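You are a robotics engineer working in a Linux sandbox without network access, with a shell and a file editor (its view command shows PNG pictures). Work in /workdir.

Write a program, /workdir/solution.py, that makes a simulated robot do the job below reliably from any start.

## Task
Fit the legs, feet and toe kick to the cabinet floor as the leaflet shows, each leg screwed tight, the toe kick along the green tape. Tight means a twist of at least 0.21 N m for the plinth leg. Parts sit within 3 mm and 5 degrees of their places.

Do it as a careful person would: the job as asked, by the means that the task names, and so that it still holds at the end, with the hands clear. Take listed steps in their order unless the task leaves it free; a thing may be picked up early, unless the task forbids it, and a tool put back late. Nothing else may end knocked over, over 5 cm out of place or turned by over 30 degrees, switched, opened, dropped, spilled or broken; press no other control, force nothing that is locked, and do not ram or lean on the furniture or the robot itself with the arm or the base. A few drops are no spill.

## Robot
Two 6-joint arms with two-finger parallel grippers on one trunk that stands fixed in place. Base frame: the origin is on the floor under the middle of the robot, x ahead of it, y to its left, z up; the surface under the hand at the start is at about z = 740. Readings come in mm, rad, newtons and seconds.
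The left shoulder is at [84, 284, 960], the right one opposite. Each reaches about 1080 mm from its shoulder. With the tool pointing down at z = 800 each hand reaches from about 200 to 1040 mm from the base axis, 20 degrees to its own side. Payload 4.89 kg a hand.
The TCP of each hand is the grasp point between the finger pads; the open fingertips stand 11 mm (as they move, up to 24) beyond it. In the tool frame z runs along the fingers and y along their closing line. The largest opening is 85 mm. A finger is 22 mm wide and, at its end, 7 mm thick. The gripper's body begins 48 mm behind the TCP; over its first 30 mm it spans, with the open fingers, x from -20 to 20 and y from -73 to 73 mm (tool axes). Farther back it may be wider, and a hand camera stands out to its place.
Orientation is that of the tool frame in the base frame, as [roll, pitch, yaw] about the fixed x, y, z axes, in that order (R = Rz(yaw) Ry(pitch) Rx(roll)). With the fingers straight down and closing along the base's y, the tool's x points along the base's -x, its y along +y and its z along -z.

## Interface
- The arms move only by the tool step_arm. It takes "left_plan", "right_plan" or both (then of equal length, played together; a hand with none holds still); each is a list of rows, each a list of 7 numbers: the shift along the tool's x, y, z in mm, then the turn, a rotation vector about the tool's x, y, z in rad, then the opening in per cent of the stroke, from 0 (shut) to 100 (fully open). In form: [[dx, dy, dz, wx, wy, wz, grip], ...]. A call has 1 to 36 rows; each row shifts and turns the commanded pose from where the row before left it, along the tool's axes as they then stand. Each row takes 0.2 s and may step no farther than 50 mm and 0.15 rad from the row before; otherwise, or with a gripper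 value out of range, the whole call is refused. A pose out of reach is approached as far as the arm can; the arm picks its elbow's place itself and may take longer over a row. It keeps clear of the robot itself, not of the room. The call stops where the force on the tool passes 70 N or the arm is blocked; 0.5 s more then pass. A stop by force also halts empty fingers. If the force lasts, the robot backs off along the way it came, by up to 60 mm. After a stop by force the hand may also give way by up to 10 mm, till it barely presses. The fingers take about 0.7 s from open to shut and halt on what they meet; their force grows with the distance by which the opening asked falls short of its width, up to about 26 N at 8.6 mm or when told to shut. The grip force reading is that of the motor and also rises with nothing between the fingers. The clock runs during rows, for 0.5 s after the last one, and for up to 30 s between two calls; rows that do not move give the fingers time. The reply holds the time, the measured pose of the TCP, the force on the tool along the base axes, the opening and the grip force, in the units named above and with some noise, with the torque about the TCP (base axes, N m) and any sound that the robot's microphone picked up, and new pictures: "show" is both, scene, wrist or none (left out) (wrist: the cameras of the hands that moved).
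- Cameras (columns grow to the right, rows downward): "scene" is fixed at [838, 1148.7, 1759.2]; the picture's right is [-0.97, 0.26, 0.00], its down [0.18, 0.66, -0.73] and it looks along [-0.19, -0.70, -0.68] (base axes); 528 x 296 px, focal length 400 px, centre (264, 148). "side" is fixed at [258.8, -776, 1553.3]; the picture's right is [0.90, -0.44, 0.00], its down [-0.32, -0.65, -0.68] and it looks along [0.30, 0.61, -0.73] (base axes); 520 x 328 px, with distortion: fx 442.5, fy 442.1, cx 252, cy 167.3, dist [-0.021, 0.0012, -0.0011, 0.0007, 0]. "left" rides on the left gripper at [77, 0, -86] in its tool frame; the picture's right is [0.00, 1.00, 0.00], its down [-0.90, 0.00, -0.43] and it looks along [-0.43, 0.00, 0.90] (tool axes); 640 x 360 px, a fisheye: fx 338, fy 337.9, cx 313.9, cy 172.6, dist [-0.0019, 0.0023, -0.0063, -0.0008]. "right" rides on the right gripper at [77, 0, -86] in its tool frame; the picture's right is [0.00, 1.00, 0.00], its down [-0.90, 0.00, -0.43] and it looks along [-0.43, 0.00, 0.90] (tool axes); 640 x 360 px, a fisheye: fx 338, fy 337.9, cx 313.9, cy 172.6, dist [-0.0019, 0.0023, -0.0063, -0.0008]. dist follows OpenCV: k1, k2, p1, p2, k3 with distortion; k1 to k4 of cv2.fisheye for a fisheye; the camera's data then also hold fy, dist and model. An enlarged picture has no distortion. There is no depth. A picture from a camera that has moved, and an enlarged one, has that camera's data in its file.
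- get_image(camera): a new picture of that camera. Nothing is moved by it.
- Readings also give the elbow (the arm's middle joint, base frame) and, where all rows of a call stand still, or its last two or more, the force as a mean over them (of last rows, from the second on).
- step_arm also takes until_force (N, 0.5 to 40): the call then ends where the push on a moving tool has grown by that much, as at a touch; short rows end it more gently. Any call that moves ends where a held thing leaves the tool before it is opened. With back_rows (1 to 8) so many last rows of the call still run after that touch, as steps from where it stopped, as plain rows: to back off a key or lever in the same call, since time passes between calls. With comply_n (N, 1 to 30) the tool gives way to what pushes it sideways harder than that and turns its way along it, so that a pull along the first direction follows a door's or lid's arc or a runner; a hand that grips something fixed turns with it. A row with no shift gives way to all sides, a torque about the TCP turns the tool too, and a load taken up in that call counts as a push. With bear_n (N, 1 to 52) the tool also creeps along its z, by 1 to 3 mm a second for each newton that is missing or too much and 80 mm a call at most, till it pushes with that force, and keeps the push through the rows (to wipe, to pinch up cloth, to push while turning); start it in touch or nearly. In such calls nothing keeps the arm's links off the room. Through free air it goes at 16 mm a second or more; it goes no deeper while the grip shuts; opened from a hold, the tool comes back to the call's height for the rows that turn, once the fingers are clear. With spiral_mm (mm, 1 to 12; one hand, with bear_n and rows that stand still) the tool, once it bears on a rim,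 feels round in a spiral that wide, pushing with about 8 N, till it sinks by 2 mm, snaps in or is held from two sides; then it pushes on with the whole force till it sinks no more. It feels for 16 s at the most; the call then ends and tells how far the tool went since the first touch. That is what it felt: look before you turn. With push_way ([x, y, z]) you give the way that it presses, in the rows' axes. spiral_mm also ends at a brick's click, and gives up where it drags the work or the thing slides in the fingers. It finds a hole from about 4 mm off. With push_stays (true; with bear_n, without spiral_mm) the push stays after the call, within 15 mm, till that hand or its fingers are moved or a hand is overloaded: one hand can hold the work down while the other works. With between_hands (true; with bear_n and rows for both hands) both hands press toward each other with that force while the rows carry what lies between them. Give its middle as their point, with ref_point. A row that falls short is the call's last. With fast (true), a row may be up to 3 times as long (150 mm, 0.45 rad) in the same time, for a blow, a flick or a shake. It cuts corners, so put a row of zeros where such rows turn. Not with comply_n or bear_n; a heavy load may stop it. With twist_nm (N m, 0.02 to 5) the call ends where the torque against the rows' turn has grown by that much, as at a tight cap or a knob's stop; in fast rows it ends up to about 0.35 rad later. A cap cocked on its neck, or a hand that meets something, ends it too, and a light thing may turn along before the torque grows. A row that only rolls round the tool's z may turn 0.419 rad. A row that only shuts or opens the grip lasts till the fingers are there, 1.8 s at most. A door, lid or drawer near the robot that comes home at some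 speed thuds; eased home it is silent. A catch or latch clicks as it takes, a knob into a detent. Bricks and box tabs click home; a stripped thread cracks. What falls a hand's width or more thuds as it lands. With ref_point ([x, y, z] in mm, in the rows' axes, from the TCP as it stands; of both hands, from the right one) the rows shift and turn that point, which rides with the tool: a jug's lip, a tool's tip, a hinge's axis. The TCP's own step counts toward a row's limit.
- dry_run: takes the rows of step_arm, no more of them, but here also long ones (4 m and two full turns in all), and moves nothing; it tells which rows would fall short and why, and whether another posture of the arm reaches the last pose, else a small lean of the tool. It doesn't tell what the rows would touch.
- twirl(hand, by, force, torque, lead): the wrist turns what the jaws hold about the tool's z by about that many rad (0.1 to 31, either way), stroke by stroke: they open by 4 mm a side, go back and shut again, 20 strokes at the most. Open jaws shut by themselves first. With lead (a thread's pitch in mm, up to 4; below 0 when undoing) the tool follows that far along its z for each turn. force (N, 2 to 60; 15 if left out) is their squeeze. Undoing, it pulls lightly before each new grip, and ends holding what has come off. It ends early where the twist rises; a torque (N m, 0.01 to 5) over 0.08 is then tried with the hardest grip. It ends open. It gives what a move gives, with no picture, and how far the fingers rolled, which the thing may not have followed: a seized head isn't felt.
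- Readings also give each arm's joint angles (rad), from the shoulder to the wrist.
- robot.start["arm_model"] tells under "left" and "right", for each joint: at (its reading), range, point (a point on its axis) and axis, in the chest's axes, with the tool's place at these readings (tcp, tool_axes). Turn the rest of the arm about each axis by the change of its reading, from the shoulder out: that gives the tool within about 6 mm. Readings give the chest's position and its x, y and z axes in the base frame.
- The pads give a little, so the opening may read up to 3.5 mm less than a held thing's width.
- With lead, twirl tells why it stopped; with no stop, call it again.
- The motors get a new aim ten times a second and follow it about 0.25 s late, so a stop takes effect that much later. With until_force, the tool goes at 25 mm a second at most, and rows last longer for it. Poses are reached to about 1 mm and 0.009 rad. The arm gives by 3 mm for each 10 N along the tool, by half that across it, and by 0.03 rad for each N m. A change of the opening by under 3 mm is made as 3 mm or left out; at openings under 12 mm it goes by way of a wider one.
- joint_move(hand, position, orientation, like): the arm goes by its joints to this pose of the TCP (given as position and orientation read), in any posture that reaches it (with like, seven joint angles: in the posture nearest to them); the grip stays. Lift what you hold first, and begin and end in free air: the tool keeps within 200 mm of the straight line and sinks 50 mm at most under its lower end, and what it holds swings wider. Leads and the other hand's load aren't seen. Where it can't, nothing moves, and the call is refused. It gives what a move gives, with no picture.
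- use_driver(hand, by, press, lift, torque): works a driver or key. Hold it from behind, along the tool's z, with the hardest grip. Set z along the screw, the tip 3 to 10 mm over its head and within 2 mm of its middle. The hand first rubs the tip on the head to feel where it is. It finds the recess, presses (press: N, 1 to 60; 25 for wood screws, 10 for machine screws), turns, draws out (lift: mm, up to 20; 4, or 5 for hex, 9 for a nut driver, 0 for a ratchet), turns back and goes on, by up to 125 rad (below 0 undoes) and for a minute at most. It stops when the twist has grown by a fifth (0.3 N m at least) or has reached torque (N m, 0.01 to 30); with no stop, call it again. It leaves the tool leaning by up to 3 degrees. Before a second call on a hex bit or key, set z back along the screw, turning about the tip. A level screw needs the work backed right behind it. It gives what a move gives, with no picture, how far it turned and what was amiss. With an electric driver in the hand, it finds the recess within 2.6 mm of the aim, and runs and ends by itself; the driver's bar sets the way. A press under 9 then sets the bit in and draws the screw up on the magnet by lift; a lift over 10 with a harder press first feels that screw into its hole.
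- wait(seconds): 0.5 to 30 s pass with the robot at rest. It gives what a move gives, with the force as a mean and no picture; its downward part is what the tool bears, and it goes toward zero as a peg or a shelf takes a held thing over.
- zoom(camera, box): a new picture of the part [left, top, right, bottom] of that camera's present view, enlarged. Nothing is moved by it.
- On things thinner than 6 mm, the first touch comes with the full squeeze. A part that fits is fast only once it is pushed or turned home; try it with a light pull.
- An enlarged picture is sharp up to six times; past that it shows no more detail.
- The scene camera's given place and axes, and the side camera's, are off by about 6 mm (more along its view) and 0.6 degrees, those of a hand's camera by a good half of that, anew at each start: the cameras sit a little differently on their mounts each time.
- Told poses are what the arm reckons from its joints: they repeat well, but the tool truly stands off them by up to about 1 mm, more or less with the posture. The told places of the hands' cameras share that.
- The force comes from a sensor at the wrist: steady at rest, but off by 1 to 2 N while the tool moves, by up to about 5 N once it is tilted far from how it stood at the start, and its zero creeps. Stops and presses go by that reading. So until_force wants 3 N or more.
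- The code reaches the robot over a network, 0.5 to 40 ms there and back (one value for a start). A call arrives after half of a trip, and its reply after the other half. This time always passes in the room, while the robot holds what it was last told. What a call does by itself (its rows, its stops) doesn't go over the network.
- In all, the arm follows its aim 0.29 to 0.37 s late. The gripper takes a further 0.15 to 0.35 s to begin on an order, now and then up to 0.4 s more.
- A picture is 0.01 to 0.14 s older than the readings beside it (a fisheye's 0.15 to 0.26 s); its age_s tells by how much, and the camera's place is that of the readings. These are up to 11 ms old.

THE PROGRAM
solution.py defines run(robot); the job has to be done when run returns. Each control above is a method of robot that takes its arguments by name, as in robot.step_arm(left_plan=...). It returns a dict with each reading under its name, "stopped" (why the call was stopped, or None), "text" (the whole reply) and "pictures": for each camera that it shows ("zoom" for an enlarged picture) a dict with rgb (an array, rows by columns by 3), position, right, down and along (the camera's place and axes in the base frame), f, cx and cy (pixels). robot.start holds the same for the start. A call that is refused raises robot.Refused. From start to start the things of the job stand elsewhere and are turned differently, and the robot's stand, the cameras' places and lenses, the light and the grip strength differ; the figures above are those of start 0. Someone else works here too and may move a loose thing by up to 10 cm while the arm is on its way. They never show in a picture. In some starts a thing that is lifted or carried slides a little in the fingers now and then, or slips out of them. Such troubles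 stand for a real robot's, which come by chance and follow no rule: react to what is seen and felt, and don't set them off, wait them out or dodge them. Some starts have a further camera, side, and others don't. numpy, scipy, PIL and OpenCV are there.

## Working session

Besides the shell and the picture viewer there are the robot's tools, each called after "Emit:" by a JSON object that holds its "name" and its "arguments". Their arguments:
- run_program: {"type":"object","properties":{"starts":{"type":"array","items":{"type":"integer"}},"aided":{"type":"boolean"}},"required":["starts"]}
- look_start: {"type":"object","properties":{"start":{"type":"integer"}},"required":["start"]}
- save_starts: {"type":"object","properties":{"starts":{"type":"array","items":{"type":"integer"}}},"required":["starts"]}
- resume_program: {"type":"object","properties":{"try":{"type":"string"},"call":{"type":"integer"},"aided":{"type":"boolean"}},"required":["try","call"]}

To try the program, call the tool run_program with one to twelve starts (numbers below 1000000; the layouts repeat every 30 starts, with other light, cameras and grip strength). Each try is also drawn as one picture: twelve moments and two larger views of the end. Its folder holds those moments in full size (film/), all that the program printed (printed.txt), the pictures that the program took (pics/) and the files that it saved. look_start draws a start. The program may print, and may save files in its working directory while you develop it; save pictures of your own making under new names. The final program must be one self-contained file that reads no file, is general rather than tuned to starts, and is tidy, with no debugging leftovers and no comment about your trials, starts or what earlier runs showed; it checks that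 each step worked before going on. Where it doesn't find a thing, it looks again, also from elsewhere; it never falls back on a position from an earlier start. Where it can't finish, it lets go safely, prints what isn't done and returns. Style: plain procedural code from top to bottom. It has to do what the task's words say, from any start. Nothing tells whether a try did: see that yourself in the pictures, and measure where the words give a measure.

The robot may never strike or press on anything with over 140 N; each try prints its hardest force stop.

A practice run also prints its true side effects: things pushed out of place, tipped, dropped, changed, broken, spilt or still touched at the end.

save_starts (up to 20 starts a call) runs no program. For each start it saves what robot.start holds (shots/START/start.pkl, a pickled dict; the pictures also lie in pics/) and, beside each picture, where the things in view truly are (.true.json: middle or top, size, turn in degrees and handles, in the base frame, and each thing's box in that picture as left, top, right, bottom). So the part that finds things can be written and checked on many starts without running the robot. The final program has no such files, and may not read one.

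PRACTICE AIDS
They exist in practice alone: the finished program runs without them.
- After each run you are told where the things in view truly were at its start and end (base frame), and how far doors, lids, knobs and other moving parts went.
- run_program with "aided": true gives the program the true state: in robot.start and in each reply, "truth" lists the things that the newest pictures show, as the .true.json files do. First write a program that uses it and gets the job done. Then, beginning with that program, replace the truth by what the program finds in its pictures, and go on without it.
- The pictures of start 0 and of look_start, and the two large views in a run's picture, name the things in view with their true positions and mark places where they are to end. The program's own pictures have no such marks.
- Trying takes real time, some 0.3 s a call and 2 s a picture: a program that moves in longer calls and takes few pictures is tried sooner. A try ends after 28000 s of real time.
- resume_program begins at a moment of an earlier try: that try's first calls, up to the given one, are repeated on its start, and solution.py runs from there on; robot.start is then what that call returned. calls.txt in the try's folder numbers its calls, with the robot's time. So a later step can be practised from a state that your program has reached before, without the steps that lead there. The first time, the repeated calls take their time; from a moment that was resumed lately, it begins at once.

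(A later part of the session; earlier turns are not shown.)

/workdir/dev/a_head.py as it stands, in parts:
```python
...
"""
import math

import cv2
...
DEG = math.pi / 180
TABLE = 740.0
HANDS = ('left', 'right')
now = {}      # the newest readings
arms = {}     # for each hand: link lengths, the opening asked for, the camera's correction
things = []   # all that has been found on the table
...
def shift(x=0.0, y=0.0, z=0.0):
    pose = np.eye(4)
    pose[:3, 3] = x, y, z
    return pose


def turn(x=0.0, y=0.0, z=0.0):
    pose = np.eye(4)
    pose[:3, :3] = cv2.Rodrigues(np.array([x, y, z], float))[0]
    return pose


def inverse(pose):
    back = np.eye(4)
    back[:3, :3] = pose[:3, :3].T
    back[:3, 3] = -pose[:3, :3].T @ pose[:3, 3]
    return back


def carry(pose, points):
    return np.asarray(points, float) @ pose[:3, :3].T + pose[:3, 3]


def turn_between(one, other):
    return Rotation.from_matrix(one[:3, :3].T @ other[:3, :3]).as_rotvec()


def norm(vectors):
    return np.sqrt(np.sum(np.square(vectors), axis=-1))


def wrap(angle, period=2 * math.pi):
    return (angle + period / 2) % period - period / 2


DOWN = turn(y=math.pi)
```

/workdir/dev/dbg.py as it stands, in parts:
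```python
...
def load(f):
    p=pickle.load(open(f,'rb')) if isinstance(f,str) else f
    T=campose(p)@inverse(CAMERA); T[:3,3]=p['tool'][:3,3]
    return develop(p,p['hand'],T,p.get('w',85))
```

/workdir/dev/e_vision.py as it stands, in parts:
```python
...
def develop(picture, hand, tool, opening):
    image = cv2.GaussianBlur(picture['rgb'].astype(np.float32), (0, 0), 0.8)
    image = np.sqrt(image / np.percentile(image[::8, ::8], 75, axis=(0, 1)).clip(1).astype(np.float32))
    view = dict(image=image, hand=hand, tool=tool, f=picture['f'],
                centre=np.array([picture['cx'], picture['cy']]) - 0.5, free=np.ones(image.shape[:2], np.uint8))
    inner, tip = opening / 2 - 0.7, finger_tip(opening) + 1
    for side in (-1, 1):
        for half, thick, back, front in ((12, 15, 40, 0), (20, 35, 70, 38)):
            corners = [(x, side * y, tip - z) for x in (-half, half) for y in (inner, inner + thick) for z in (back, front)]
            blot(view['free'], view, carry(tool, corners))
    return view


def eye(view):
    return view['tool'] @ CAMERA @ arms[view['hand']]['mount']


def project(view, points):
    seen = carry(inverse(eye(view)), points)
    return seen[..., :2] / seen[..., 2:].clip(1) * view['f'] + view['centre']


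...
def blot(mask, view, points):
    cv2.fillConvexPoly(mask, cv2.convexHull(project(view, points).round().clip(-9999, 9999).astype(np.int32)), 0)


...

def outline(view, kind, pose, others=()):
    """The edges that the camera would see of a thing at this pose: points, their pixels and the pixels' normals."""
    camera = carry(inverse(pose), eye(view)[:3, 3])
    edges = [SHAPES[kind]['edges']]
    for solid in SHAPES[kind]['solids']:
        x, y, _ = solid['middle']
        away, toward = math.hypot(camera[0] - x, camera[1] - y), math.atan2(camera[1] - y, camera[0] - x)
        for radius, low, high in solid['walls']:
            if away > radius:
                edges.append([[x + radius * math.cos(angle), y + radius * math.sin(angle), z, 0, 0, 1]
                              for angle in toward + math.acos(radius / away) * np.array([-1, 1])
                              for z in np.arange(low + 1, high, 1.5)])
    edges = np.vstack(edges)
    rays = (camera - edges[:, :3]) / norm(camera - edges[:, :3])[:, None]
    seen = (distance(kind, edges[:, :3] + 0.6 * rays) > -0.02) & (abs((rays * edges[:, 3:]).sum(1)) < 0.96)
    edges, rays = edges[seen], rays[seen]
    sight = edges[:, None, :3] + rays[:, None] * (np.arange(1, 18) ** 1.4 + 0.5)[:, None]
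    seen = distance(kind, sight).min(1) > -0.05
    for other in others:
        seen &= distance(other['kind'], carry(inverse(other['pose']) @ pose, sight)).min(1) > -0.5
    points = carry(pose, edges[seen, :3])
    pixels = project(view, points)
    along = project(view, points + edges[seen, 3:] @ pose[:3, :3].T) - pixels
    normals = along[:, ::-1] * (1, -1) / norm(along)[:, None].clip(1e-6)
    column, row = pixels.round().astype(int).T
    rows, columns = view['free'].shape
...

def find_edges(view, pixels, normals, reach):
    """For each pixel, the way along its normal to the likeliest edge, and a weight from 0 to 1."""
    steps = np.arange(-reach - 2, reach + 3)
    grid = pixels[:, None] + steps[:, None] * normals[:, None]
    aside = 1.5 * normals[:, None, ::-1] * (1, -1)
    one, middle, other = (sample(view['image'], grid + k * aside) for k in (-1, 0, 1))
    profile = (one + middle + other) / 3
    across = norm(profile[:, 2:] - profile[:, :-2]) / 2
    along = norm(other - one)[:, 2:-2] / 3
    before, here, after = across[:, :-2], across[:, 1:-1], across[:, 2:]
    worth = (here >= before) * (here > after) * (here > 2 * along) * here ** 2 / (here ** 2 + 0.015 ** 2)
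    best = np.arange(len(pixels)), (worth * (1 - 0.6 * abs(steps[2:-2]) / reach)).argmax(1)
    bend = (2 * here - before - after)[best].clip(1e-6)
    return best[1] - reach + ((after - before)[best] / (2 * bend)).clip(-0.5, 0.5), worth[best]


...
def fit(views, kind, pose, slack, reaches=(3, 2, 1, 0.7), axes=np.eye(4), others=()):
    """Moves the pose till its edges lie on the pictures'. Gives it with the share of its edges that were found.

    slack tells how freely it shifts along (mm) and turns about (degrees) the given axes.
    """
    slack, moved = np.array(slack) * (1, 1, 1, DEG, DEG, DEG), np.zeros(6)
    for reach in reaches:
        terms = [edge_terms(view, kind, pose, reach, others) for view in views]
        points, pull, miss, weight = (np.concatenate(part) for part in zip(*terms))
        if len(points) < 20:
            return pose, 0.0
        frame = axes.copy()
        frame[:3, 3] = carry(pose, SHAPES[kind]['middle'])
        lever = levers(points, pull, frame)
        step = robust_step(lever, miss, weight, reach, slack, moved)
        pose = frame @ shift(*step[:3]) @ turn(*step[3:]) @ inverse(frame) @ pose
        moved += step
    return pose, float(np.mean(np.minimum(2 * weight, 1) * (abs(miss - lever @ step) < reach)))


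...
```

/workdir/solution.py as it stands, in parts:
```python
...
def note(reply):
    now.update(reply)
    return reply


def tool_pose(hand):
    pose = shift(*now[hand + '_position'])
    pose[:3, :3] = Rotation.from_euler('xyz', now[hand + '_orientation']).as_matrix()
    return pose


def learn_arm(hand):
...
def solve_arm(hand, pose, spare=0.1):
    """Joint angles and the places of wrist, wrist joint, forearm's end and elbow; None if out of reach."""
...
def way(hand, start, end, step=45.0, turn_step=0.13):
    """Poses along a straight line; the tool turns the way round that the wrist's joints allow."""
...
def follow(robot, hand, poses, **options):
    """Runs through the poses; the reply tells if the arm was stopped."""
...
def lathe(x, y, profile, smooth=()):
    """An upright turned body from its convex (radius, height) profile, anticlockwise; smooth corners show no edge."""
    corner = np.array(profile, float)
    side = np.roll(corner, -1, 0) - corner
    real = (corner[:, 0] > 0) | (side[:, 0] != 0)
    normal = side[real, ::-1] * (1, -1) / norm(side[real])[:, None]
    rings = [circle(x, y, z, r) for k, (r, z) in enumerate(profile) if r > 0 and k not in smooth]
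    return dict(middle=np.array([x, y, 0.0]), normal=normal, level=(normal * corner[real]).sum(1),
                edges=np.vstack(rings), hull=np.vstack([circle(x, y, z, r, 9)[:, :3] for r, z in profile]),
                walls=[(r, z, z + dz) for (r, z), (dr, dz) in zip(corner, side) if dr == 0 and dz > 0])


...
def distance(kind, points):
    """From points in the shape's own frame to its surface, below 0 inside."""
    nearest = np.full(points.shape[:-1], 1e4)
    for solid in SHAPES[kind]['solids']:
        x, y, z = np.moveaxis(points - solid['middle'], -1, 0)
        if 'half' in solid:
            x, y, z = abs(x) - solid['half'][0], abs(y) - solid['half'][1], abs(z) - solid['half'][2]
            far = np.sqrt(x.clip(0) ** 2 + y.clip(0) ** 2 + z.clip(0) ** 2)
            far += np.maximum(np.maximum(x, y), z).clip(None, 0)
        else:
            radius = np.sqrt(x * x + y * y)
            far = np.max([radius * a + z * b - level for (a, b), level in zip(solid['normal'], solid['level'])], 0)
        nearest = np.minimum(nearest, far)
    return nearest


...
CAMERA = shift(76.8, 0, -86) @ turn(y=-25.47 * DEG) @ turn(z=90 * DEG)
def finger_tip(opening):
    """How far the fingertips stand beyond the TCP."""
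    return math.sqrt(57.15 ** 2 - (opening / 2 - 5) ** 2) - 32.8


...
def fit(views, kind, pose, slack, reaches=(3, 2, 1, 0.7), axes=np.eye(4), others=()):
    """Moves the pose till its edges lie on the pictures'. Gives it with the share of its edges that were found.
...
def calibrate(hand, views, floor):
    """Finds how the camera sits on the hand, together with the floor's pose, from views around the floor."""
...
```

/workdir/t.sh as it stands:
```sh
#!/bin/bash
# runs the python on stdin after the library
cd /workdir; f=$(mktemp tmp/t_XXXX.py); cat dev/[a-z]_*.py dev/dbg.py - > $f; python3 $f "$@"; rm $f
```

View /workdir/tmp/m.png

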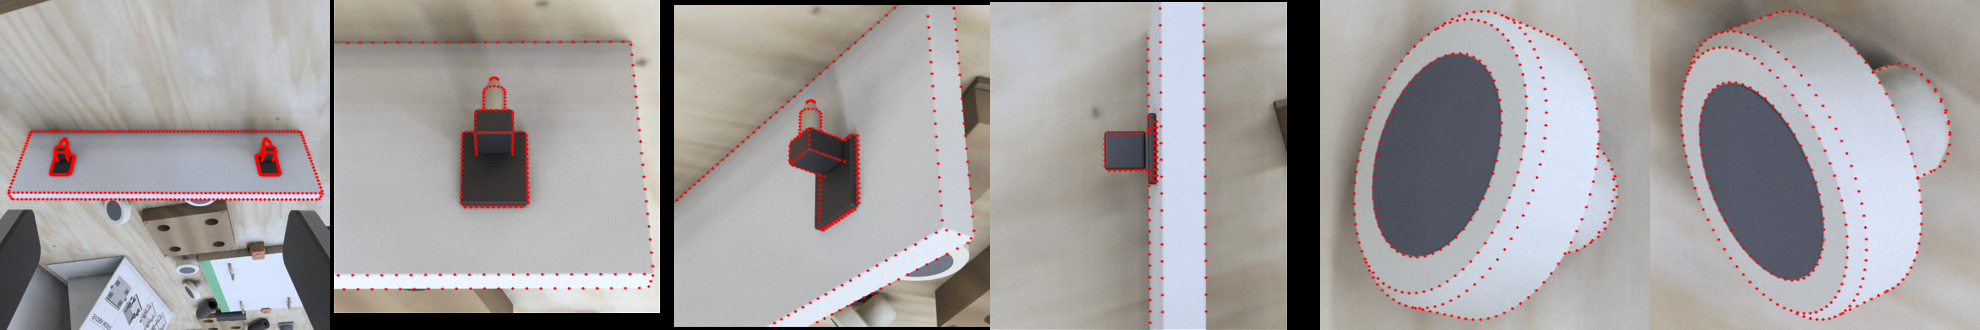

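```bash
cd /workdir; df -h . | tail -1; cat > dev/c_shapes.py <<'E'

# ---------------------------------------------------------------- shapes

def line(start, end, pitch=2.0):
    """A straight edge as rows of a point and the edge's direction there."""
    start, length = np.array(start, float), norm(np.subtract(end, start))
    along = (end - start) / length
    return np.array([[*(start + along * far), *along] for far in np.arange(1.5, length - 1, pitch)]).reshape(-1, 6)


def circle(x, y, z, radius, pitch=2.0):
    angle = np.linspace(0, 2 * math.pi, max(12, int(2 * math.pi * radius / pitch)), endpoint=False)
    cos, sin = np.cos(angle), np.sin(angle)
    return np.stack([x + radius * cos, y + radius * sin, z + 0 * cos, -sin, cos, 0 * cos], 1)


def block(x, y, half_x, half_y, bottom, top, pitch=2.0):
    middle, half = np.array([x, y, (bottom + top) / 2]), np.array([half_x, half_y, (top - bottom) / 2])
    signs = np.array(list(itertools.product((-1, 1), repeat=3)))
    edges = [line(middle + half * sign, middle + half * (sign + 2 * axis), pitch)
             for sign in signs for axis in np.eye(3) if sign @ axis < 0 and half @ axis > 3]
    return dict(middle=middle, half=half, edges=np.vstack(edges), hull=middle + half * signs, walls=[])


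def lathe(x, y, profile, smooth=()):
    """An upright turned body from its convex (radius, height) profile, anticlockwise; smooth corners show no edge."""
    corner = np.array(profile, float)
    side = np.roll(corner, -1, 0) - corner
    real = (corner[:, 0] > 0) | (side[:, 0] != 0)
    normal = side[real, ::-1] * (1, -1) / norm(side[real])[:, None]
    return dict(middle=np.array([x, y, 0.0]), normal=normal, level=(normal * corner[real]).sum(1),
                edges=np.vstack([circle(x, y, z, r) for k, (r, z) in enumerate(profile) if r > 0 and k not in smooth]),
                hull=np.vstack([circle(x, y, z, r, 8)[:, :3] for r, z in profile if r > 0]),
                walls=[(r, z, z + dz) for (r, z), (dr, dz) in zip(corner, side) if dr == 0 and dz > 0])


def easel(half_width, lean, height, depth):
    """The leaflet's leaning card, with the lines between its panels, and the room behind it."""
    def spot(y, part):
        return lean * part, y, height * part

    edges = [line(spot(y, 0), spot(y, 1), 8) for y in (-half_width, 0, half_width)]
    edges += [line(spot(-half_width, part), spot(half_width, part), 5) for part in (0, 1)]
    hull = [(x, y, z) for x, z in ((0, 0), (lean, height), (depth, 0)) for y in (-half_width, half_width)]
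    return dict(block(depth / 2, 0, depth / 2, half_width, 0, height), edges=np.vstack(edges), hull=np.array(hull),
                slope=np.array([-height, 0, lean]) / math.hypot(lean, height))


def shape(solids, marks=()):
    hull = np.vstack([solid['hull'] for solid in solids])
    return dict(solids=solids, edges=np.vstack([solid['edges'] for solid in solids] + list(marks)), hull=hull,
                middle=(hull.max(0) + hull.min(0)) / 2, half=(hull.max(0) - hull.min(0)) / 2)


def distance(kind, points):
    """From points in the shape's own frame to its surface, below 0 inside."""
    nearest = np.full(points.shape[:-1], 1e4)
    for solid in SHAPES[kind]['solids']:
        x, y, z = (points[..., k] - solid['middle'][k] for k in range(3))
        if 'half' in solid:
            x, y, z = abs(x) - solid['half'][0], abs(y) - solid['half'][1], abs(z) - solid['half'][2]
            far = np.sqrt(np.maximum(x, 0) ** 2 + np.maximum(y, 0) ** 2 + np.maximum(z, 0) ** 2)
            far += np.minimum(np.maximum(np.maximum(x, y), z), 0)
        else:
            far = (np.stack([np.sqrt(x * x + y * y), z], -1) @ solid['normal'].T - solid['level']).max(-1)
        if 'slope' in solid:
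            far = np.maximum(far, points @ solid['slope'])
        nearest = np.minimum(nearest, far)
    return nearest


def gap(points, radii, others, most=30.0):
    """The least room between some balls and the given things."""
    radii = np.broadcast_to(radii, len(points))
    for thing in others:
        local, form = carry(inverse(thing['pose']), points), SHAPES[thing['kind']]
        near = (abs(local - form['middle']) - form['half']).max(1) - radii < most
        if near.any():
            most = min(most, (distance(thing['kind'], local[near]) - radii[near]).min())
    return most


def middle(kind, pose):
    return carry(pose, SHAPES[kind]['middle'])


def corners(kind, pose):
    return carry(pose, SHAPES[kind]['hull'])


def resting(kind, attitude):
    """The pose in which a thing so turned rests on the plane z = 0, with its middle over the origin."""
    return shift(*-middle(kind, attitude)[:2], -corners(kind, attitude)[:, 2].min()) @ attitude


def visible_edges(kind, camera, hidden=None):
    """The edges and outlines that are seen from a point in the shape's own frame."""
    edges = [SHAPES[kind]['edges']]
    for solid in SHAPES[kind]['solids']:
        x, y, _ = solid['middle']
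        away, toward = math.hypot(camera[0] - x, camera[1] - y), math.atan2(camera[1] - y, camera[0] - x)
        for (radius, low, high), side in itertools.product(solid['walls'], (-1, 1)):
            if away > radius:
                angle = toward + side * math.acos(radius / away)
                spot = x + radius * math.cos(angle), y + radius * math.sin(angle)
                edges.append(line((*spot, low), (*spot, high), 1.5))
    edges = np.vstack(edges)
    rays = (camera - edges[:, :3]) / norm(camera - edges[:, :3])[:, None]
    seen = (distance(kind, edges[:, :3] + 0.6 * rays) > -0.02) & (abs((rays * edges[:, 3:]).sum(1)) < 0.96)
    edges, rays = edges[seen], rays[seen]
    sight = edges[:, None, :3] + rays[:, None] * (np.arange(1, 22) ** 1.45 + 0.5)[:, None]
    seen = distance(kind, sight).min(1) > -0.05
    for other, pose in hidden or ():
        seen &= distance(other, carry(pose, sight)).min(1) > -0.5
    return edges[seen]

E
cat > dev/d_parts.py <<'E'

# ---------------------------------------------------------------- the kit

FLOOR_TOP = 18.0
STUDS = [(x, y) for x in (62.6, -61.4) for y in (-125, 125)]   # the tape runs along the floor's +x edge
SIDES = list(itertools.product((-1, 1), repeat=2))

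SHAPES = dict(
    floor=shape([block(0, 0, 124.5, 180, 0, 18, 4), block(0, 186, 13, 18, 0, 24, 12), block(0, -186, 13, 18, 0, 24, 12)]
                + [lathe(x, y + dy, [(0, 18), (3.5, 18), (3.5, 30), (1.8, 34), (0, 34)])
                   for x, y in STUDS for dy in (-28, 28)]
                + [lathe(x, y, [(0, 18), (4, 18), (4, 29), (2.8, 31), (0, 31)]) for x, y in STUDS],
                [line((101, -180, 18), (101, 180, 18), 4)]),
    leg_rack=shape([block(0, 0, 68, 81, 0, 12, 4)], [circle(38 * x, 48.5 * y, 12, 17.3, 4) for x, y in SIDES]),
    foot_rack=shape([block(0, 0, 73, 73, 0, 24, 4)], [circle(43 * x, 43 * y, 24, 11.5, 3) for x, y in SIDES]),
    stand=shape([block(0, 0, 80.5, 23.5, 0, 4, 3)] + [block(72 * x, 15.5 * y, 8, 8, 4, 20, 3) for x, y in SIDES]),
    leaflet=shape([easel(211, 146, 265, 193)]),
    wall=shape([block(100, 0, 100, 1500, 0, 1500, 500)]),
    socket=shape([block(0, 0, 35.9, 22.9, 0, 5),
                  lathe(0, 0, [(16.6, 5), (21.3, 5), (21.3, 27), (18.7, 27), (16.6, 24.5)])],
                 [circle(x, 0, 5, r) for x, r in ((-28, 4.3), (0, 5), (28, 4.3))]),
    leg=shape([lathe(0, 0, [(4.2, 0), (14.7, 0), (16, 1.3), (16, 63), (4.2, 63)], (3, 4)),
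               lathe(0, 0, [(10.5, 62), (16, 62), (16, 86), (12.4, 86), (10.5, 84)], (0, 1))]),
    hanger=shape([lathe(0, 0, [(16.6, 3), (19, 0), (21.3, 0), (21.3, 16), (16.6, 16)]),
                  lathe(34, 0, [(4.7, 0), (9.3, 0), (9.3, 16), (7.7, 16), (4.7, 12.5)]), block(23, 0, 3, 5, 0, 15)]),
    foot=shape([lathe(0, 0, [(0, 0), (8.4, 0), (9.9, 2), (9.9, 21), (0, 21)]),
                lathe(0, 0, [(0, 21), (25, 21), (25, 32), (23, 34), (0, 34)])], [circle(0, 0, 34, 17.1, 1.3)]),
    board=shape([block(0, 0, 6.4, 180, 0, 100, 4)]
                + [solid for y in (-125, 125) for solid in (
                    block(-7.5, y, 1.5, 12, 43, 74, 3), block(-15.5, y, 9, 6.8, 43.5, 53.5),
                    lathe(-19.5, y, [(0, 27.5), (1.5, 27.5), (4, 33), (4, 43.5), (0, 43.5)]))]))

# The ways in which a thing comes to rest: its attitude, and the turn about the vertical after which it looks the same.
UPRIGHT, OVERTURNED = np.eye(4), turn(x=math.pi)
RESTS = dict(
    floor=[(UPRIGHT, 360)], leg_rack=[(UPRIGHT, 180)], foot_rack=[(UPRIGHT, 90)], stand=[(UPRIGHT, 180)],
    leaflet=[(UPRIGHT, 360)], board=[(UPRIGHT, 360)],
    socket=[(UPRIGHT, 180), (OVERTURNED, 180), (turn(x=94 * DEG), 360)],
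    leg=[(turn(y=90 * DEG), 180), (UPRIGHT, 1)],
    hanger=[(UPRIGHT, 360)],
    foot=[(UPRIGHT, 1), (turn(y=52 * DEG), 360), (OVERTURNED, 1)])

E
python3 - <<'E'
import re
s=open('dev/a_head.py').read().replace('import math\n','import itertools\nimport math\n'); open('dev/a_head.py','w').write(s)
s=open('dev/e_vision.py').read()
a=s.index('def outline('); b=s.index('def find_edges(')
s=s[:a]+'''def outline(view, kind, pose, others=()):
    """The edges that the camera would see of a thing at this pose: points, their pixels and the pixels' normals."""
    hidden = [(other['kind'], inverse(other['pose']) @ pose) for other in others]
    edges = visible_edges(kind, carry(inverse(pose), eye(view)[:3, 3]), hidden)
    points = carry(pose, edges[:, :3])
    pixels = project(view, points)
    along = project(view, points + edges[:, 3:] @ pose[:3, :3].T) - pixels
    seen = in_sight(view, points)
    return points[seen], pixels[seen], along[seen, ::-1] * (1, -1) / norm(along[seen])[:, None]


def in_sight(view, points):
    """Which points lie in the picture and not behind a finger."""
    column, row = project(view, points).round().astype(int).T
    return view['free'][row.clip(0, view['free'].shape[0] - 1), column.clip(0, view['free'].shape[1] - 1)] > 0


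'''+s[b:]
s=s.replace("free=np.ones(image.shape[:2], np.uint8))","free=np.zeros(image.shape[:2], np.uint8))\n    view['free'][4:-4, 4:-4] = 1")
s=s.replace("""            corners = [(x, side * y, tip - z) for x in (-half, half) for y in (inner, inner + thick) for z in (back, front)]
            blot(view['free'], view, carry(tool, corners))""","""            box = itertools.product((-half, half), (side * inner, side * (inner + thick)), (tip - back, tip - front))
            blot(view['free'], view, carry(tool, list(box)))""")
s=s.replace("one, middle, other = (","one, mid, other = (").replace("(one + middle + other)","(one + mid + other)").replace("carry(pose, SHAPES[kind]['middle'])","middle(kind, pose)")
open('dev/e_vision.py','w').write(s)
E
cat > dev/f_search.py <<'E'

# ---------------------------------------------------------------- finding things in pictures

GRID = 2.0


def edge_field(view, spot):
    """For each pixel, how plainly an edge runs there, as a vector at twice its direction in the table's plane."""
    camera = eye(view)
    scale = view['f'] / (camera[2, 3] - spot[2])
    image = cv2.GaussianBlur(view['image'], (0, 0), 0.4 * scale)
    across, down = (cv2.Sobel(image, cv2.CV_32F, k, 1 - k, scale=max(1, scale) / 8) for k in (1, 0))
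    field = ((down + 1j * across) ** 2).sum(2)
    field = field / (abs(field) + 0.025 ** 2) * np.exp(2j * math.atan2(camera[1, 0], camera[0, 0])) * view['free']
    return cv2.GaussianBlur(np.dstack([field.real, field.imag, view['free']]).astype(np.float32), (0, 0), 1.3 * scale)


def chart(views, low, high):
    """A map of the pictures' edges over a stretch of the table; its layers, one for each height, are made on demand."""
    spot = np.array([*np.add(low, high) / 2, TABLE])
    return dict(views=views, fields=[edge_field(view, spot) for view in views], low=np.array(low, float), spot=spot,
                size=tuple(int(side / GRID) for side in np.subtract(high, low)), layers={})


def layer(area, height):
    if height not in area['layers']:
        total = 0
        for view, field in zip(area['views'], area['fields']):
            plane = np.array([[GRID, 0, area['low'][0]], [0, GRID, area['low'][1]], [0, 0, TABLE + height], [0, 0, 1]])
            lens = np.array([[view['f'], 0, view['centre'][0], 0], [0, view['f'], view['centre'][1], 0], [0, 0, 1, 0]])
            total = total + cv2.warpPerspective(field, lens @ inverse(eye(view)) @ plane, area['size'],
                                                flags=cv2.INTER_LINEAR | cv2.WARP_INVERSE_MAP)
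        area['layers'][height] = total[..., :2] / np.maximum(total[..., 2:], 1)
    return area['layers'][height]


def likeness(area, kind, pose):
    """How well the thing's edges match the map, for each place of its middle."""
    camera = eye(area['views'][0])[:3, 3] - area['spot'] if len(area['views']) == 1 else np.array([0, 0, 450.0])
    edges = visible_edges(kind, carry(inverse(pose), camera))
    points, along = carry(pose, edges[:, :3]), edges[:, 3:] @ pose[:3, :3].T
    heights = np.round(points[:, 2] / 4).astype(int)
    along = along - (camera - points) * (along[:, 2] / (camera - points)[:, 2])[:, None]
    double = 2 * np.arctan2(along[:, 1], along[:, 0])
    cells = np.round(points[:, :2] / GRID).astype(int)
    reach, total, count = abs(cells).max(), 0, 0
    for height in np.unique(heights):
        here = heights == height
        if here.mean() > 0.06:
            stamp = np.zeros((2 * reach + 1, 2 * reach + 1, 2), np.float32)
            np.add.at(stamp, (cells[here, 1] + reach, cells[here, 0] + reach),
                      np.stack([np.cos(double[here]), np.sin(double[here])], 1))
            wide = cv2.copyMakeBorder(layer(area, 4 * height), *[reach] * 4, cv2.BORDER_CONSTANT)
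            total, count = total + cv2.matchTemplate(wide, stamp, cv2.TM_CCORR), count + here.sum()
    return total / count


def guesses(area, kind, count, heights=(0,)):
    """The likeliest poses on the map for each way in which the thing can rest."""
    found = []
    step = 15 if SHAPES[kind]['half'].max() < 50 else 3 if SHAPES[kind]['half'].max() < 100 else 1.5
    for (attitude, period), height in itertools.product(RESTS[kind], heights):
        poses = [shift(z=height) @ turn(z=yaw * DEG) @ resting(kind, attitude) for yaw in np.arange(0, period, step)]
        best, which = np.zeros(area['size'][::-1], np.float32), np.zeros(area['size'][::-1], int)
        for number, pose in enumerate(poses):
            score = likeness(area, kind, pose)
            which[score > best] = number
            best = np.maximum(best, score)
        peaks = np.argwhere((best == cv2.dilate(best, np.ones((9, 9)))) & (best > 0.12))
        for row, column in sorted(peaks, key=lambda peak: -best[tuple(peak)])[:count]:
            found.append((best[row, column], shift(*area['low'] + GRID * np.array([column, row]), TABLE) @ poses[which[row, column]]))
    return found

E
./t.sh <<'E'
for s in (1,21,9):
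    pics,truth=pickle.load(open(f'runs/006_start{s}/survey.pkl','rb'))
    V=[load(p) for p in pics]
    t=time.time();A=chart(V,(230,-800),(1150,780));print(time.time()-t)
    for k in RESTS:
        t=time.time(); g=guesses(A,k,6 if k in('socket','leg','foot','hanger') else 3)
        print(k,round(time.time()-t,1),' '.join(f"{a:.2f}@{middle(k,P)[0]:.0f},{middle(k,P)[1]:.0f}" for a,P in g))
E
```

```text
/dev/vda        252G  2.0G   80G   3% /
0.2932765483856201
floor 26.8 0.20@646,-82 0.15@870,-78 0.14@670,-82
leg_rack 1.6 0.45@790,242 0.22@754,-394 0.20@768,-390
foot_rack 0.9 0.38@752,-392 0.19@790,240 0.18@790,230
stand 3.9 0.28@838,242 0.27@536,690 0.26@862,696
leaflet 12.5 0.38@864,-72 0.38@864,-62 0.37@866,-114
board 24.2 0.39@772,-84 0.39@772,-106 0.38@772,-120
socket 5.2 0.49@580,442 0.47@916,250 0.47@458,50 0.41@472,236 0.33@828,-180 0.31@764,-296 0.47@510,684 0.39@806,688 0.38@880,688 0.38@868,688 0.38@820,688 0.38@836,688 0.61@790,-66 0.61@790,-132 0.61@788,-200 0.61@790,-38 0.61@790,-102 0.61@790,-50
leg 1.6 0.53@804,438 0.44@758,-226 0.42@516,680 0.40@600,278 0.39@788,60 0.39@798,60 0.52@590,-344 0.36@836,-168 0.33@694,224 0.32@666,-344 0.30@904,-356 0.29@520,-360
hanger 1.5 0.53@572,448 0.53@908,256 0.52@920,262 0.52@822,-170 0.51@922,242 0.51@588,432
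foot 6.2 0.54@524,-356 0.51@762,-294 0.48@684,-624 0.47@908,-358 0.43@460,52 0.41@918,252 0.40@750,-296 0.38@534,-358 0.37@592,442 0.37@920,260 0.37@468,54 0.35@918,-356 0.39@922,250 0.36@760,-300 0.35@828,-182 0.34@526,-356 0.33@674,-626 0.32@586,438
0.2811555862426758
floor 24.0 0.25@688,-30 0.18@688,0 0.17@944,-76
leg_rack 1.5 0.48@830,288 0.22@804,-342 0.21@814,-344
foot_rack 0.8 0.43@800,-340 0.25@828,284 0.20@828,302
stand 3.5 0.30@844,50 0.30@844,64 0.29@844,28
leaflet 9.9 0.39@914,-6 0.38@914,-30 0.37@722,2
board 21.9 0.41@852,-786 0.41@812,-38 0.41@812,-24
socket 4.9 0.50@450,396 0.46@686,308 0.38@1022,286 0.38@882,162 0.32@866,-100 0.29@636,-292 0.41@876,246 0.38@816,732 0.38@846,46 0.37@876,262 0.37@878,340 0.36@692,308 0.62@830,-160 0.61@830,72 0.61@830,42 0.60@828,-2 0.60@830,28 0.60@828,-16
leg 1.6 0.55@668,436 0.54@766,190 0.51@884,50 0.46@804,-178 0.46@616,184 0.40@802,106 0.49@710,310 0.46@866,-110 0.44@654,312 0.32@994,294 0.32@880,154 0.32@612,-262
hanger 1.4 0.51@872,-112 0.46@636,-302 0.45@856,-98 0.45@460,394 0.44@446,406 0.43@444,386
foot 6.2 0.49@1018,288 0.49@896,-262 0.48@686,308 0.47@540,-284 0.46@544,-74 0.45@452,396 0.43@1032,294 0.40@892,158 0.37@446,388 0.36@698,312 0.34@906,-272 0.34@548,-286 0.35@456,394 0.34@888,166 0.33@1022,292 0.33@866,-98 0.32@692,306 0.32@676,310
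0.2409665584564209
floor 26.3 0.22@580,-132 0.16@558,-132 0.15@950,438
leg_rack 1.6 0.43@736,192 0.24@1010,538 0.23@696,-440
foot_rack 0.9 0.48@694,-440 0.22@712,-440 0.22@1002,544
stand 3.9 0.28@780,192 0.27@858,644 0.26@822,644
leaflet 10.8 0.51@1000,388 0.51@1000,398 0.50@994,-500
board 24.5 0.40@584,622 0.40@788,622 0.39@1020,-606
socket 5.3 0.50@382,196 0.49@494,152 0.42@536,-458 0.41@448,-398 0.38@648,304 0.38@790,-2 0.40@796,4 0.40@386,190 0.39@390,206 0.39@1048,580 0.38@788,-14 0.38@1038,58 0.56@820,190 0.56@820,204 0.56@732,-164 0.50@892,654 0.48@848,654 0.48@864,654
leg 1.6 0.49@772,-102 0.44@538,658 0.43@386,-20 0.34@472,-266 0.33@494,-658 0.33@740,658 0.52@616,306 0.50@454,-390 0.39@648,68 0.36@728,180 0.34@526,-438 0.32@796,-28
hanger 1.4 0.63@524,-456 0.62@436,-392 0.54@486,156 0.53@384,186 0.53@538,-466 0.52@388,204
foot 6.3 0.55@830,-398 0.52@354,-252 0.48@450,-396 0.46@386,196 0.44@534,-456 0.41@494,154 0.46@734,-542 0.42@544,-462 0.41@442,-404 0.40@458,-396 0.39@732,-330 0.39@378,190 0.40@446,-396 0.39@536,-456 0.38@386,202 0.35@500,150 0.34@790,-8 0.34@646,308
```

```bash
cd /workdir; cat > dev/g_move.py <<'E'

# ---------------------------------------------------------------- moving clear of things

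class Trouble(Exception):
    """A step has not worked."""


def lattice(x, y, z, pitch, radius):
    axes = [np.linspace(low, high, math.ceil(abs(high - low) / pitch) + 1) for low, high in (x, y, z)]
    return [(a, b, c, radius) for a, b, c in itertools.product(*axes) if a in x or b in y or c in z]


@functools.lru_cache(None)
def hand_balls(opening):
    """Fingers, knuckles, body and camera as balls (x, y, z, radius) in the tool frame."""
    inner, tip, wide = opening / 2, finger_tip(opening), 62 + 0.15 * opening
    finger = np.array(lattice((-11, 11), (inner, inner + 7.5), (tip - 4, tip), 4, 0)
                      + lattice((-11, 11), (inner, inner + 7.5), (tip - 38, tip - 9), 7.5, 0)
                      + lattice((-8, 8), (inner + 13.5, inner + 13.5), (tip - 39, tip - 7), 6, 0.5)
                      + lattice((-16, 16), (inner + 4, inner + 31), (tip - 60, tip - 44), 11, 2))
    body = (lattice((-19, 19), (-wide, wide), (-100, -51), 17, 3) + lattice((62, 98), (-15, 15), (-121, -87), 18, 5)
            + lattice((-55, -30), (-15, 15), (-125, -88), 19, 5) + [(0, 0, z, 47) for z in range(-130, -230, -30)])
    return np.vstack([finger, finger * (1, -1, 1, 1), body])


def arm_balls(joints):
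    return np.vstack([np.linspace(joints[0], joints[1], 3), np.linspace(joints[1], joints[2], 3),
                      np.linspace(joints[2], joints[3], 7)])


def clearance(hand, pose, opening, others, load=None, spare=0.1):
    """The least room that hand, arm and load have at this pose; far below 0 if it is out of reach."""
    solved = solve_arm(hand, pose, spare)
    if solved is None:
        return -100.0
    balls, links = hand_balls(round(opening)), arm_balls(solved[1])
    points, radii = np.vstack([carry(pose, balls[:, :3]), links]), np.append(balls[:, 3], np.full(len(links), 66))
    if load:
        held = carry(pose @ inverse(load['grip']), SHAPES[load['kind']]['edges'][::3, :3])
        points, radii = np.vstack([points, held]), np.append(radii, np.zeros(len(held)))
    idle = HANDS[hand == 'left']
    joints = solve_arm(idle, tool_pose(idle), 0)[1]
    beside = np.vstack([arm_balls(joints), np.linspace(joints[0], carry(tool_pose(idle), (0, 0, -40)), 4)])
    apart = (norm(np.vstack([points[::12], links])[:, None] - beside).min(1) - np.append(radii[::12], [66] * len(links)))
    return gap(points, radii, others, min(30, (points[:, 2] - radii).min() - TABLE, apart.min() - 105))


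def all_but(*left_out):
    return [thing for thing in things if not any(thing is one for one in left_out)]


def go(robot, hand, pose, step=45.0, rest=0, exact=False):
    """Moves straight to the pose through free air and rests there for some rows."""
    for attempt in range(3):
        reply = follow(robot, hand, way(hand, tool_pose(hand), pose, step) + [pose] * max(rest, exact))
        if reply['stopped']:
            raise Trouble(reply['stopped'])
        short = norm(tool_pose(hand)[:3, 3] - pose[:3, 3]) + 40 * norm(turn_between(tool_pose(hand), pose))
        if short < (0.9 if exact else 7):
            return
    if short > 4:
        raise Trouble(f'the {hand} arm falls short of its aim')


def travel(robot, hand, goal, load=None, rest=0, exact=False):
    """Goes up, across and down to the goal, as high as the things on the way make necessary."""
    start, others, opening = tool_pose(hand), all_but(load), now[hand + '_gripper_width']
    need = min(15, *(clearance(hand, end, opening, others, load, 0.02) - 3 for end in (start, goal)))
    base = arms[hand]['base']
    for detour, rise in itertools.product((False, True), (0, 40, 90, 150, 220, -80)):
        height = max(start[2, 3], goal[2, 3]) + rise
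        stops = [shift(z=height - start[2, 3]) @ start, shift(z=height - goal[2, 3]) @ goal, goal]
        if detour:
            stops.insert(1, shift(base[0] + 450, 0.6 * base[1], height) @ DOWN)
        if not all(solve_arm(hand, stop, 0.02) for stop in stops):
            continue
        path = [start]
        for stop in stops:
            if not np.allclose(path[-1], stop):
                path += way(hand, path[-1], stop, 32 if load else 45)
        if all(clearance(hand, pose, opening, others, load, 0.02) > max(need, -2) for pose in path[1:]):
            reply = follow(robot, hand, path[1:] + [goal] * max(rest, 1))
            if reply['stopped']:
                raise Trouble(reply['stopped'])
            if exact or norm(tool_pose(hand)[:3, 3] - goal[:3, 3]) > 8:
                go(robot, hand, goal, rest=rest, exact=exact)
            return
    raise Trouble(f'the {hand} arm finds no free way')


def park(robot, hand):
    base = arms[hand]['base']
    goal = shift(base[0] + 280, 1.6 * base[1], TABLE + 340) @ DOWN
    if norm(tool_pose(hand)[:3, 3] - goal[:3, 3]) > 20:
        travel(robot, hand, goal)


def take_over(robot, hand):
    """Makes room for this hand."""
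    park(robot, HANDS[hand == 'left'])


def set_fingers(robot, hand, opening):
    arms[hand]['opening'] = opening
    note(robot.step_arm(**{hand + '_plan': [[0, 0, 0, 0, 0, 0, opening / 0.85]]}))
    return now[hand + '_gripper_width']


# ---------------------------------------------------------------- looking

def snap(robot, hand, points, margin=0.0):
    """An enlarged picture of these points from where the hand stands."""
    lens = robot.start['pictures'][hand]
    seen = carry(inverse(tool_pose(hand) @ CAMERA), points)
    aside = norm(seen[:, :2]).clip(1e-6)
    pixels = seen[:, :2] * (lens['f'] * np.arctan2(aside, seen[:, 2]) / aside)[:, None] + (lens['cx'], lens['cy'])
    size = np.array(lens['rgb'].shape[1::-1])
    low, high = pixels.min(0).clip(0, size), pixels.max(0).clip(0, size)
    half = np.clip((high - low).max() / 2 + margin * lens['f'] / norm(seen).mean(), 55, 0.46 * size[1])
    centre = ((low + high) / 2).clip(half, size - half)
    picture = robot.zoom(camera=hand, box=[*map(float, centre - half), *map(float, centre + half)])['pictures']['zoom']
    tool = tool_pose(hand)
    axes = np.array([picture['right'], picture['down'], picture['along']]).T
    tool[:3, :3] = Rotation.from_matrix(axes @ CAMERA[:3, :3].T).as_matrix()
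    return develop(picture, hand, tool, now[hand + '_gripper_width'])


def viewpoint(hand, points, away, lean=0, heading=None, ignore=None):
    """A free pose from which the camera sees the points, near the lean (degrees from above) and heading asked for."""
    target, roll = (points.min(0) + points.max(0)) / 2, solve_arm(hand, tool_pose(hand), 0)[0][5]
    options = []
    for yaw, tilt, more in itertools.product(np.arange(0, 360, 20) * DEG, (0, -12, 12, 25, 38), (0, 70)):
        pose = turn(z=yaw + (heading or 0)) @ turn(y=(25.47 - lean - tilt) * DEG) @ DOWN
        pose[:3, 3] = target - carry(pose @ CAMERA, (0, 0, away + more))
        solved = solve_arm(hand, pose)
        if solved:
            turning = abs(solved[0][5] - roll) if heading is None else 5 * abs(wrap(yaw))
            options.append((turning + 0.15 * abs(tilt) + 0.03 * more, pose))
    best, least = None, np.inf
    for cost, pose in sorted(options, key=lambda option: option[0]):
        if cost < least and clearance(hand, pose, 85, things) > 25:
            rays = carry(pose @ CAMERA, (0, 0, 0)) - points[::max(1, len(points) // 12)]
            tall = [thing for thing in all_but(ignore) if thing['kind'] in ('board', 'leaflet', 'leg')]
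            cost += sum(gap(carry(pose @ CAMERA, (0, 0, 0)) - np.linspace(0.2, 0.95, 30)[:, None] * ray, 0, tall, 5) < 3
                        for ray in rays)
            if cost < least:
                best, least = pose, cost
    if best is None:
        raise Trouble(f'the {hand} camera finds no place to look from')
    return best


def look(robot, hand, points, away, margin, **wishes):
    travel(robot, hand, viewpoint(hand, np.array(points), away, **wishes), rest=4)
    return snap(robot, hand, points, margin)


def survey(robot, hand, lean=0):
    """Overlapping pictures of this hand's half of the table."""
    take_over(robot, hand)
    side = np.sign(arms[hand]['base'][1])
    spots = [(470, 110), (470, 350), (470, 590), (860, 590), (860, 350), (860, 110)]
    return [look(robot, hand, [(x, side * y, TABLE)], 440, 300, lean=lean) for x, y in spots]


def floor_guesses(views):
    """Where the floor may lie, from the green tape."""
    origin, size = np.array([200, -800]), (500, 800)
    total = 0
    for view in views:
        red, green, blue = np.log(view['image'] + 0.2).transpose(2, 0, 1)
        total = total + rectify(view, np.dstack([2 * green - red - blue, 0 * red + 1]) * view['free'][..., None],
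                                origin, size, FLOOR_TOP)
    green = cv2.GaussianBlur(total[..., 0] / np.maximum(total[..., 1], 1), (0, 0), 1)
    tape = (green > (np.median(green) + np.percentile(green, 99.8)) / 2).astype(np.uint8)
    contour = max(cv2.findContours(tape, cv2.RETR_EXTERNAL, cv2.CHAIN_APPROX_NONE)[0], key=cv2.contourArea)
    centre, (wide, long), angle = cv2.minAreaRect(contour)
    return [shift(*origin + GRID * np.array(centre), TABLE) @ turn(z=(angle + 90 * (wide > long) + flip) * DEG)
            @ shift(-113, aside) for flip in (0, 180) for aside in range(-24, 25, 8)]


def settle_floor(views, poses):
    return max((fit(views, 'floor', pose, (9, 9, 0.01, 0.01, 0.01, 3), (8, 5, 3)) for pose in poses), key=lambda f: f[1])[0]


def calibrate_on_floor(robot, hand, floor):
    """Looks at the floor from several sides. This hand's own measure of it is kept for placing things."""
    take_over(robot, hand)
    views = []
    for extra in (0, 25):
        for heading, lean, away in ((140, 5, 400), (70, 42, 380), (0, 45, 380), (0, 0, 380), (-70, 42, 380), (-140, 5, 400)):
            views.append(look(robot, hand, corners('floor', floor['pose']), away, 15, lean=lean, heading=(heading + extra) * DEG))
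        first = settle_floor(views, [floor['pose'] @ shift(x, y) for x in (-6, 0, 6) for y in (-8, 0, 8)])
        pose, share = calibrate(hand, views, first)
        if share > 0.55:
            floor['pose'] = arms[hand]['floor'] = pose
            return views
        arms[hand]['mount'] = np.eye(4)
    raise Trouble(f'the {hand} camera could not be calibrated on the cabinet floor')

E
python3 - <<'E'
s=open('dev/a_head.py').read().replace('import itertools\n','import functools\nimport itertools\n'); open('dev/a_head.py','w').write(s)
s=open('dev/f_search.py').read()
a=s.index('def layer('); b=s.index('def likeness(')
s=s[:a]+'''def rectify(view, image, origin, size, height):
    """The image laid out on a level plane at this height over the table; columns run along x, rows along y."""
    plane = np.array([[GRID, 0, origin[0]], [0, GRID, origin[1]], [0, 0, TABLE + height], [0, 0, 1]])
    lens = np.array([[view['f'], 0, view['centre'][0], 0], [0, view['f'], view['centre'][1], 0], [0, 0, 1, 0]])
    return cv2.warpPerspective(image, lens @ inverse(eye(view)) @ plane, size, flags=cv2.INTER_LINEAR | cv2.WARP_INVERSE_MAP)


def layer(area, height):
    if height not in area['layers']:
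        total = sum(rectify(view, field, area['low'], area['size'], height) for view, field in zip(area['views'], area['fields']))
        area['layers'][height] = total[..., :2] / np.maximum(total[..., 2:], 1)
    return area['layers'][height]


'''+s[b:]
open('dev/f_search.py','w').write(s)
E
cat dev/[a-z]_*.py - > solution.py <<'E'
import pickle
np.set_printoptions(precision=2,suppress=True,linewidth=170)
def p6(P): return np.r_[P[:3,3],Rotation.from_matrix(P[:3,:3]).as_euler('xyz',degrees=True)]
RAW=[]
_dev=develop
def develop(picture,hand,tool,opening):
    RAW.append(dict(picture,hand=hand,tool=tool,w=opening)); return _dev(picture,hand,tool,opening)
def run(robot):
    note(robot.start)
    for h in HANDS: learn_arm(h)
    V=survey(robot,'left')+survey(robot,'right')
    floor=dict(kind='floor',pose=settle_floor(V,floor_guesses(V))); things.append(floor)
    things.append(dict(kind='leaflet',pose=floor['pose']@shift(260)))
    for h in HANDS[::-1]: calibrate_on_floor(robot,h,floor)
    print(p6(arms['left']['floor']),p6(inverse(arms['left']['floor'])@arms['right']['floor']))
    pickle.dump((RAW,arms,now['truth']),open('survey.pkl','wb'))
E
./t.sh <<'E'
for s in (1,2,5,9,14,21):
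    pics,truth=pickle.load(open(f'runs/006_start{s}/survey.pkl','rb'))
    V=[load(p) for p in pics]
    t=time.time();G=floor_guesses(V);print(p6(G[3]),p6(settle_floor(V,G)),time.time()-t)
E
```

```text
[869.34 -83.37 740.     0.     0.   179.31] [642.16 -82.67 740.    -0.     0.    -0.03] 8.410902976989746
[964. -34. 740.   0.   0. 180.] [738.64 -33.56 740.    -0.     0.     0.06] 8.372965812683105
[916. -76. 740.   0.   0. 180.] [690.89 -77.29 740.    -0.     0.    -0.23] 8.18941354751587
[ 808.77 -136.28  740.      0.      0.    178.83] [ 582.08 -131.32  740.     -0.      0.     -0.94] 8.105220794677734
[815. -31. 740.   0.   0. 180.] [589.82 -30.23 740.    -0.    -0.    -0.19] 8.356619358062744
[911. -31. 740.   0.   0. 180.] [686.13 -29.45 740.     0.    -0.     0.04] 8.186910152435303
```

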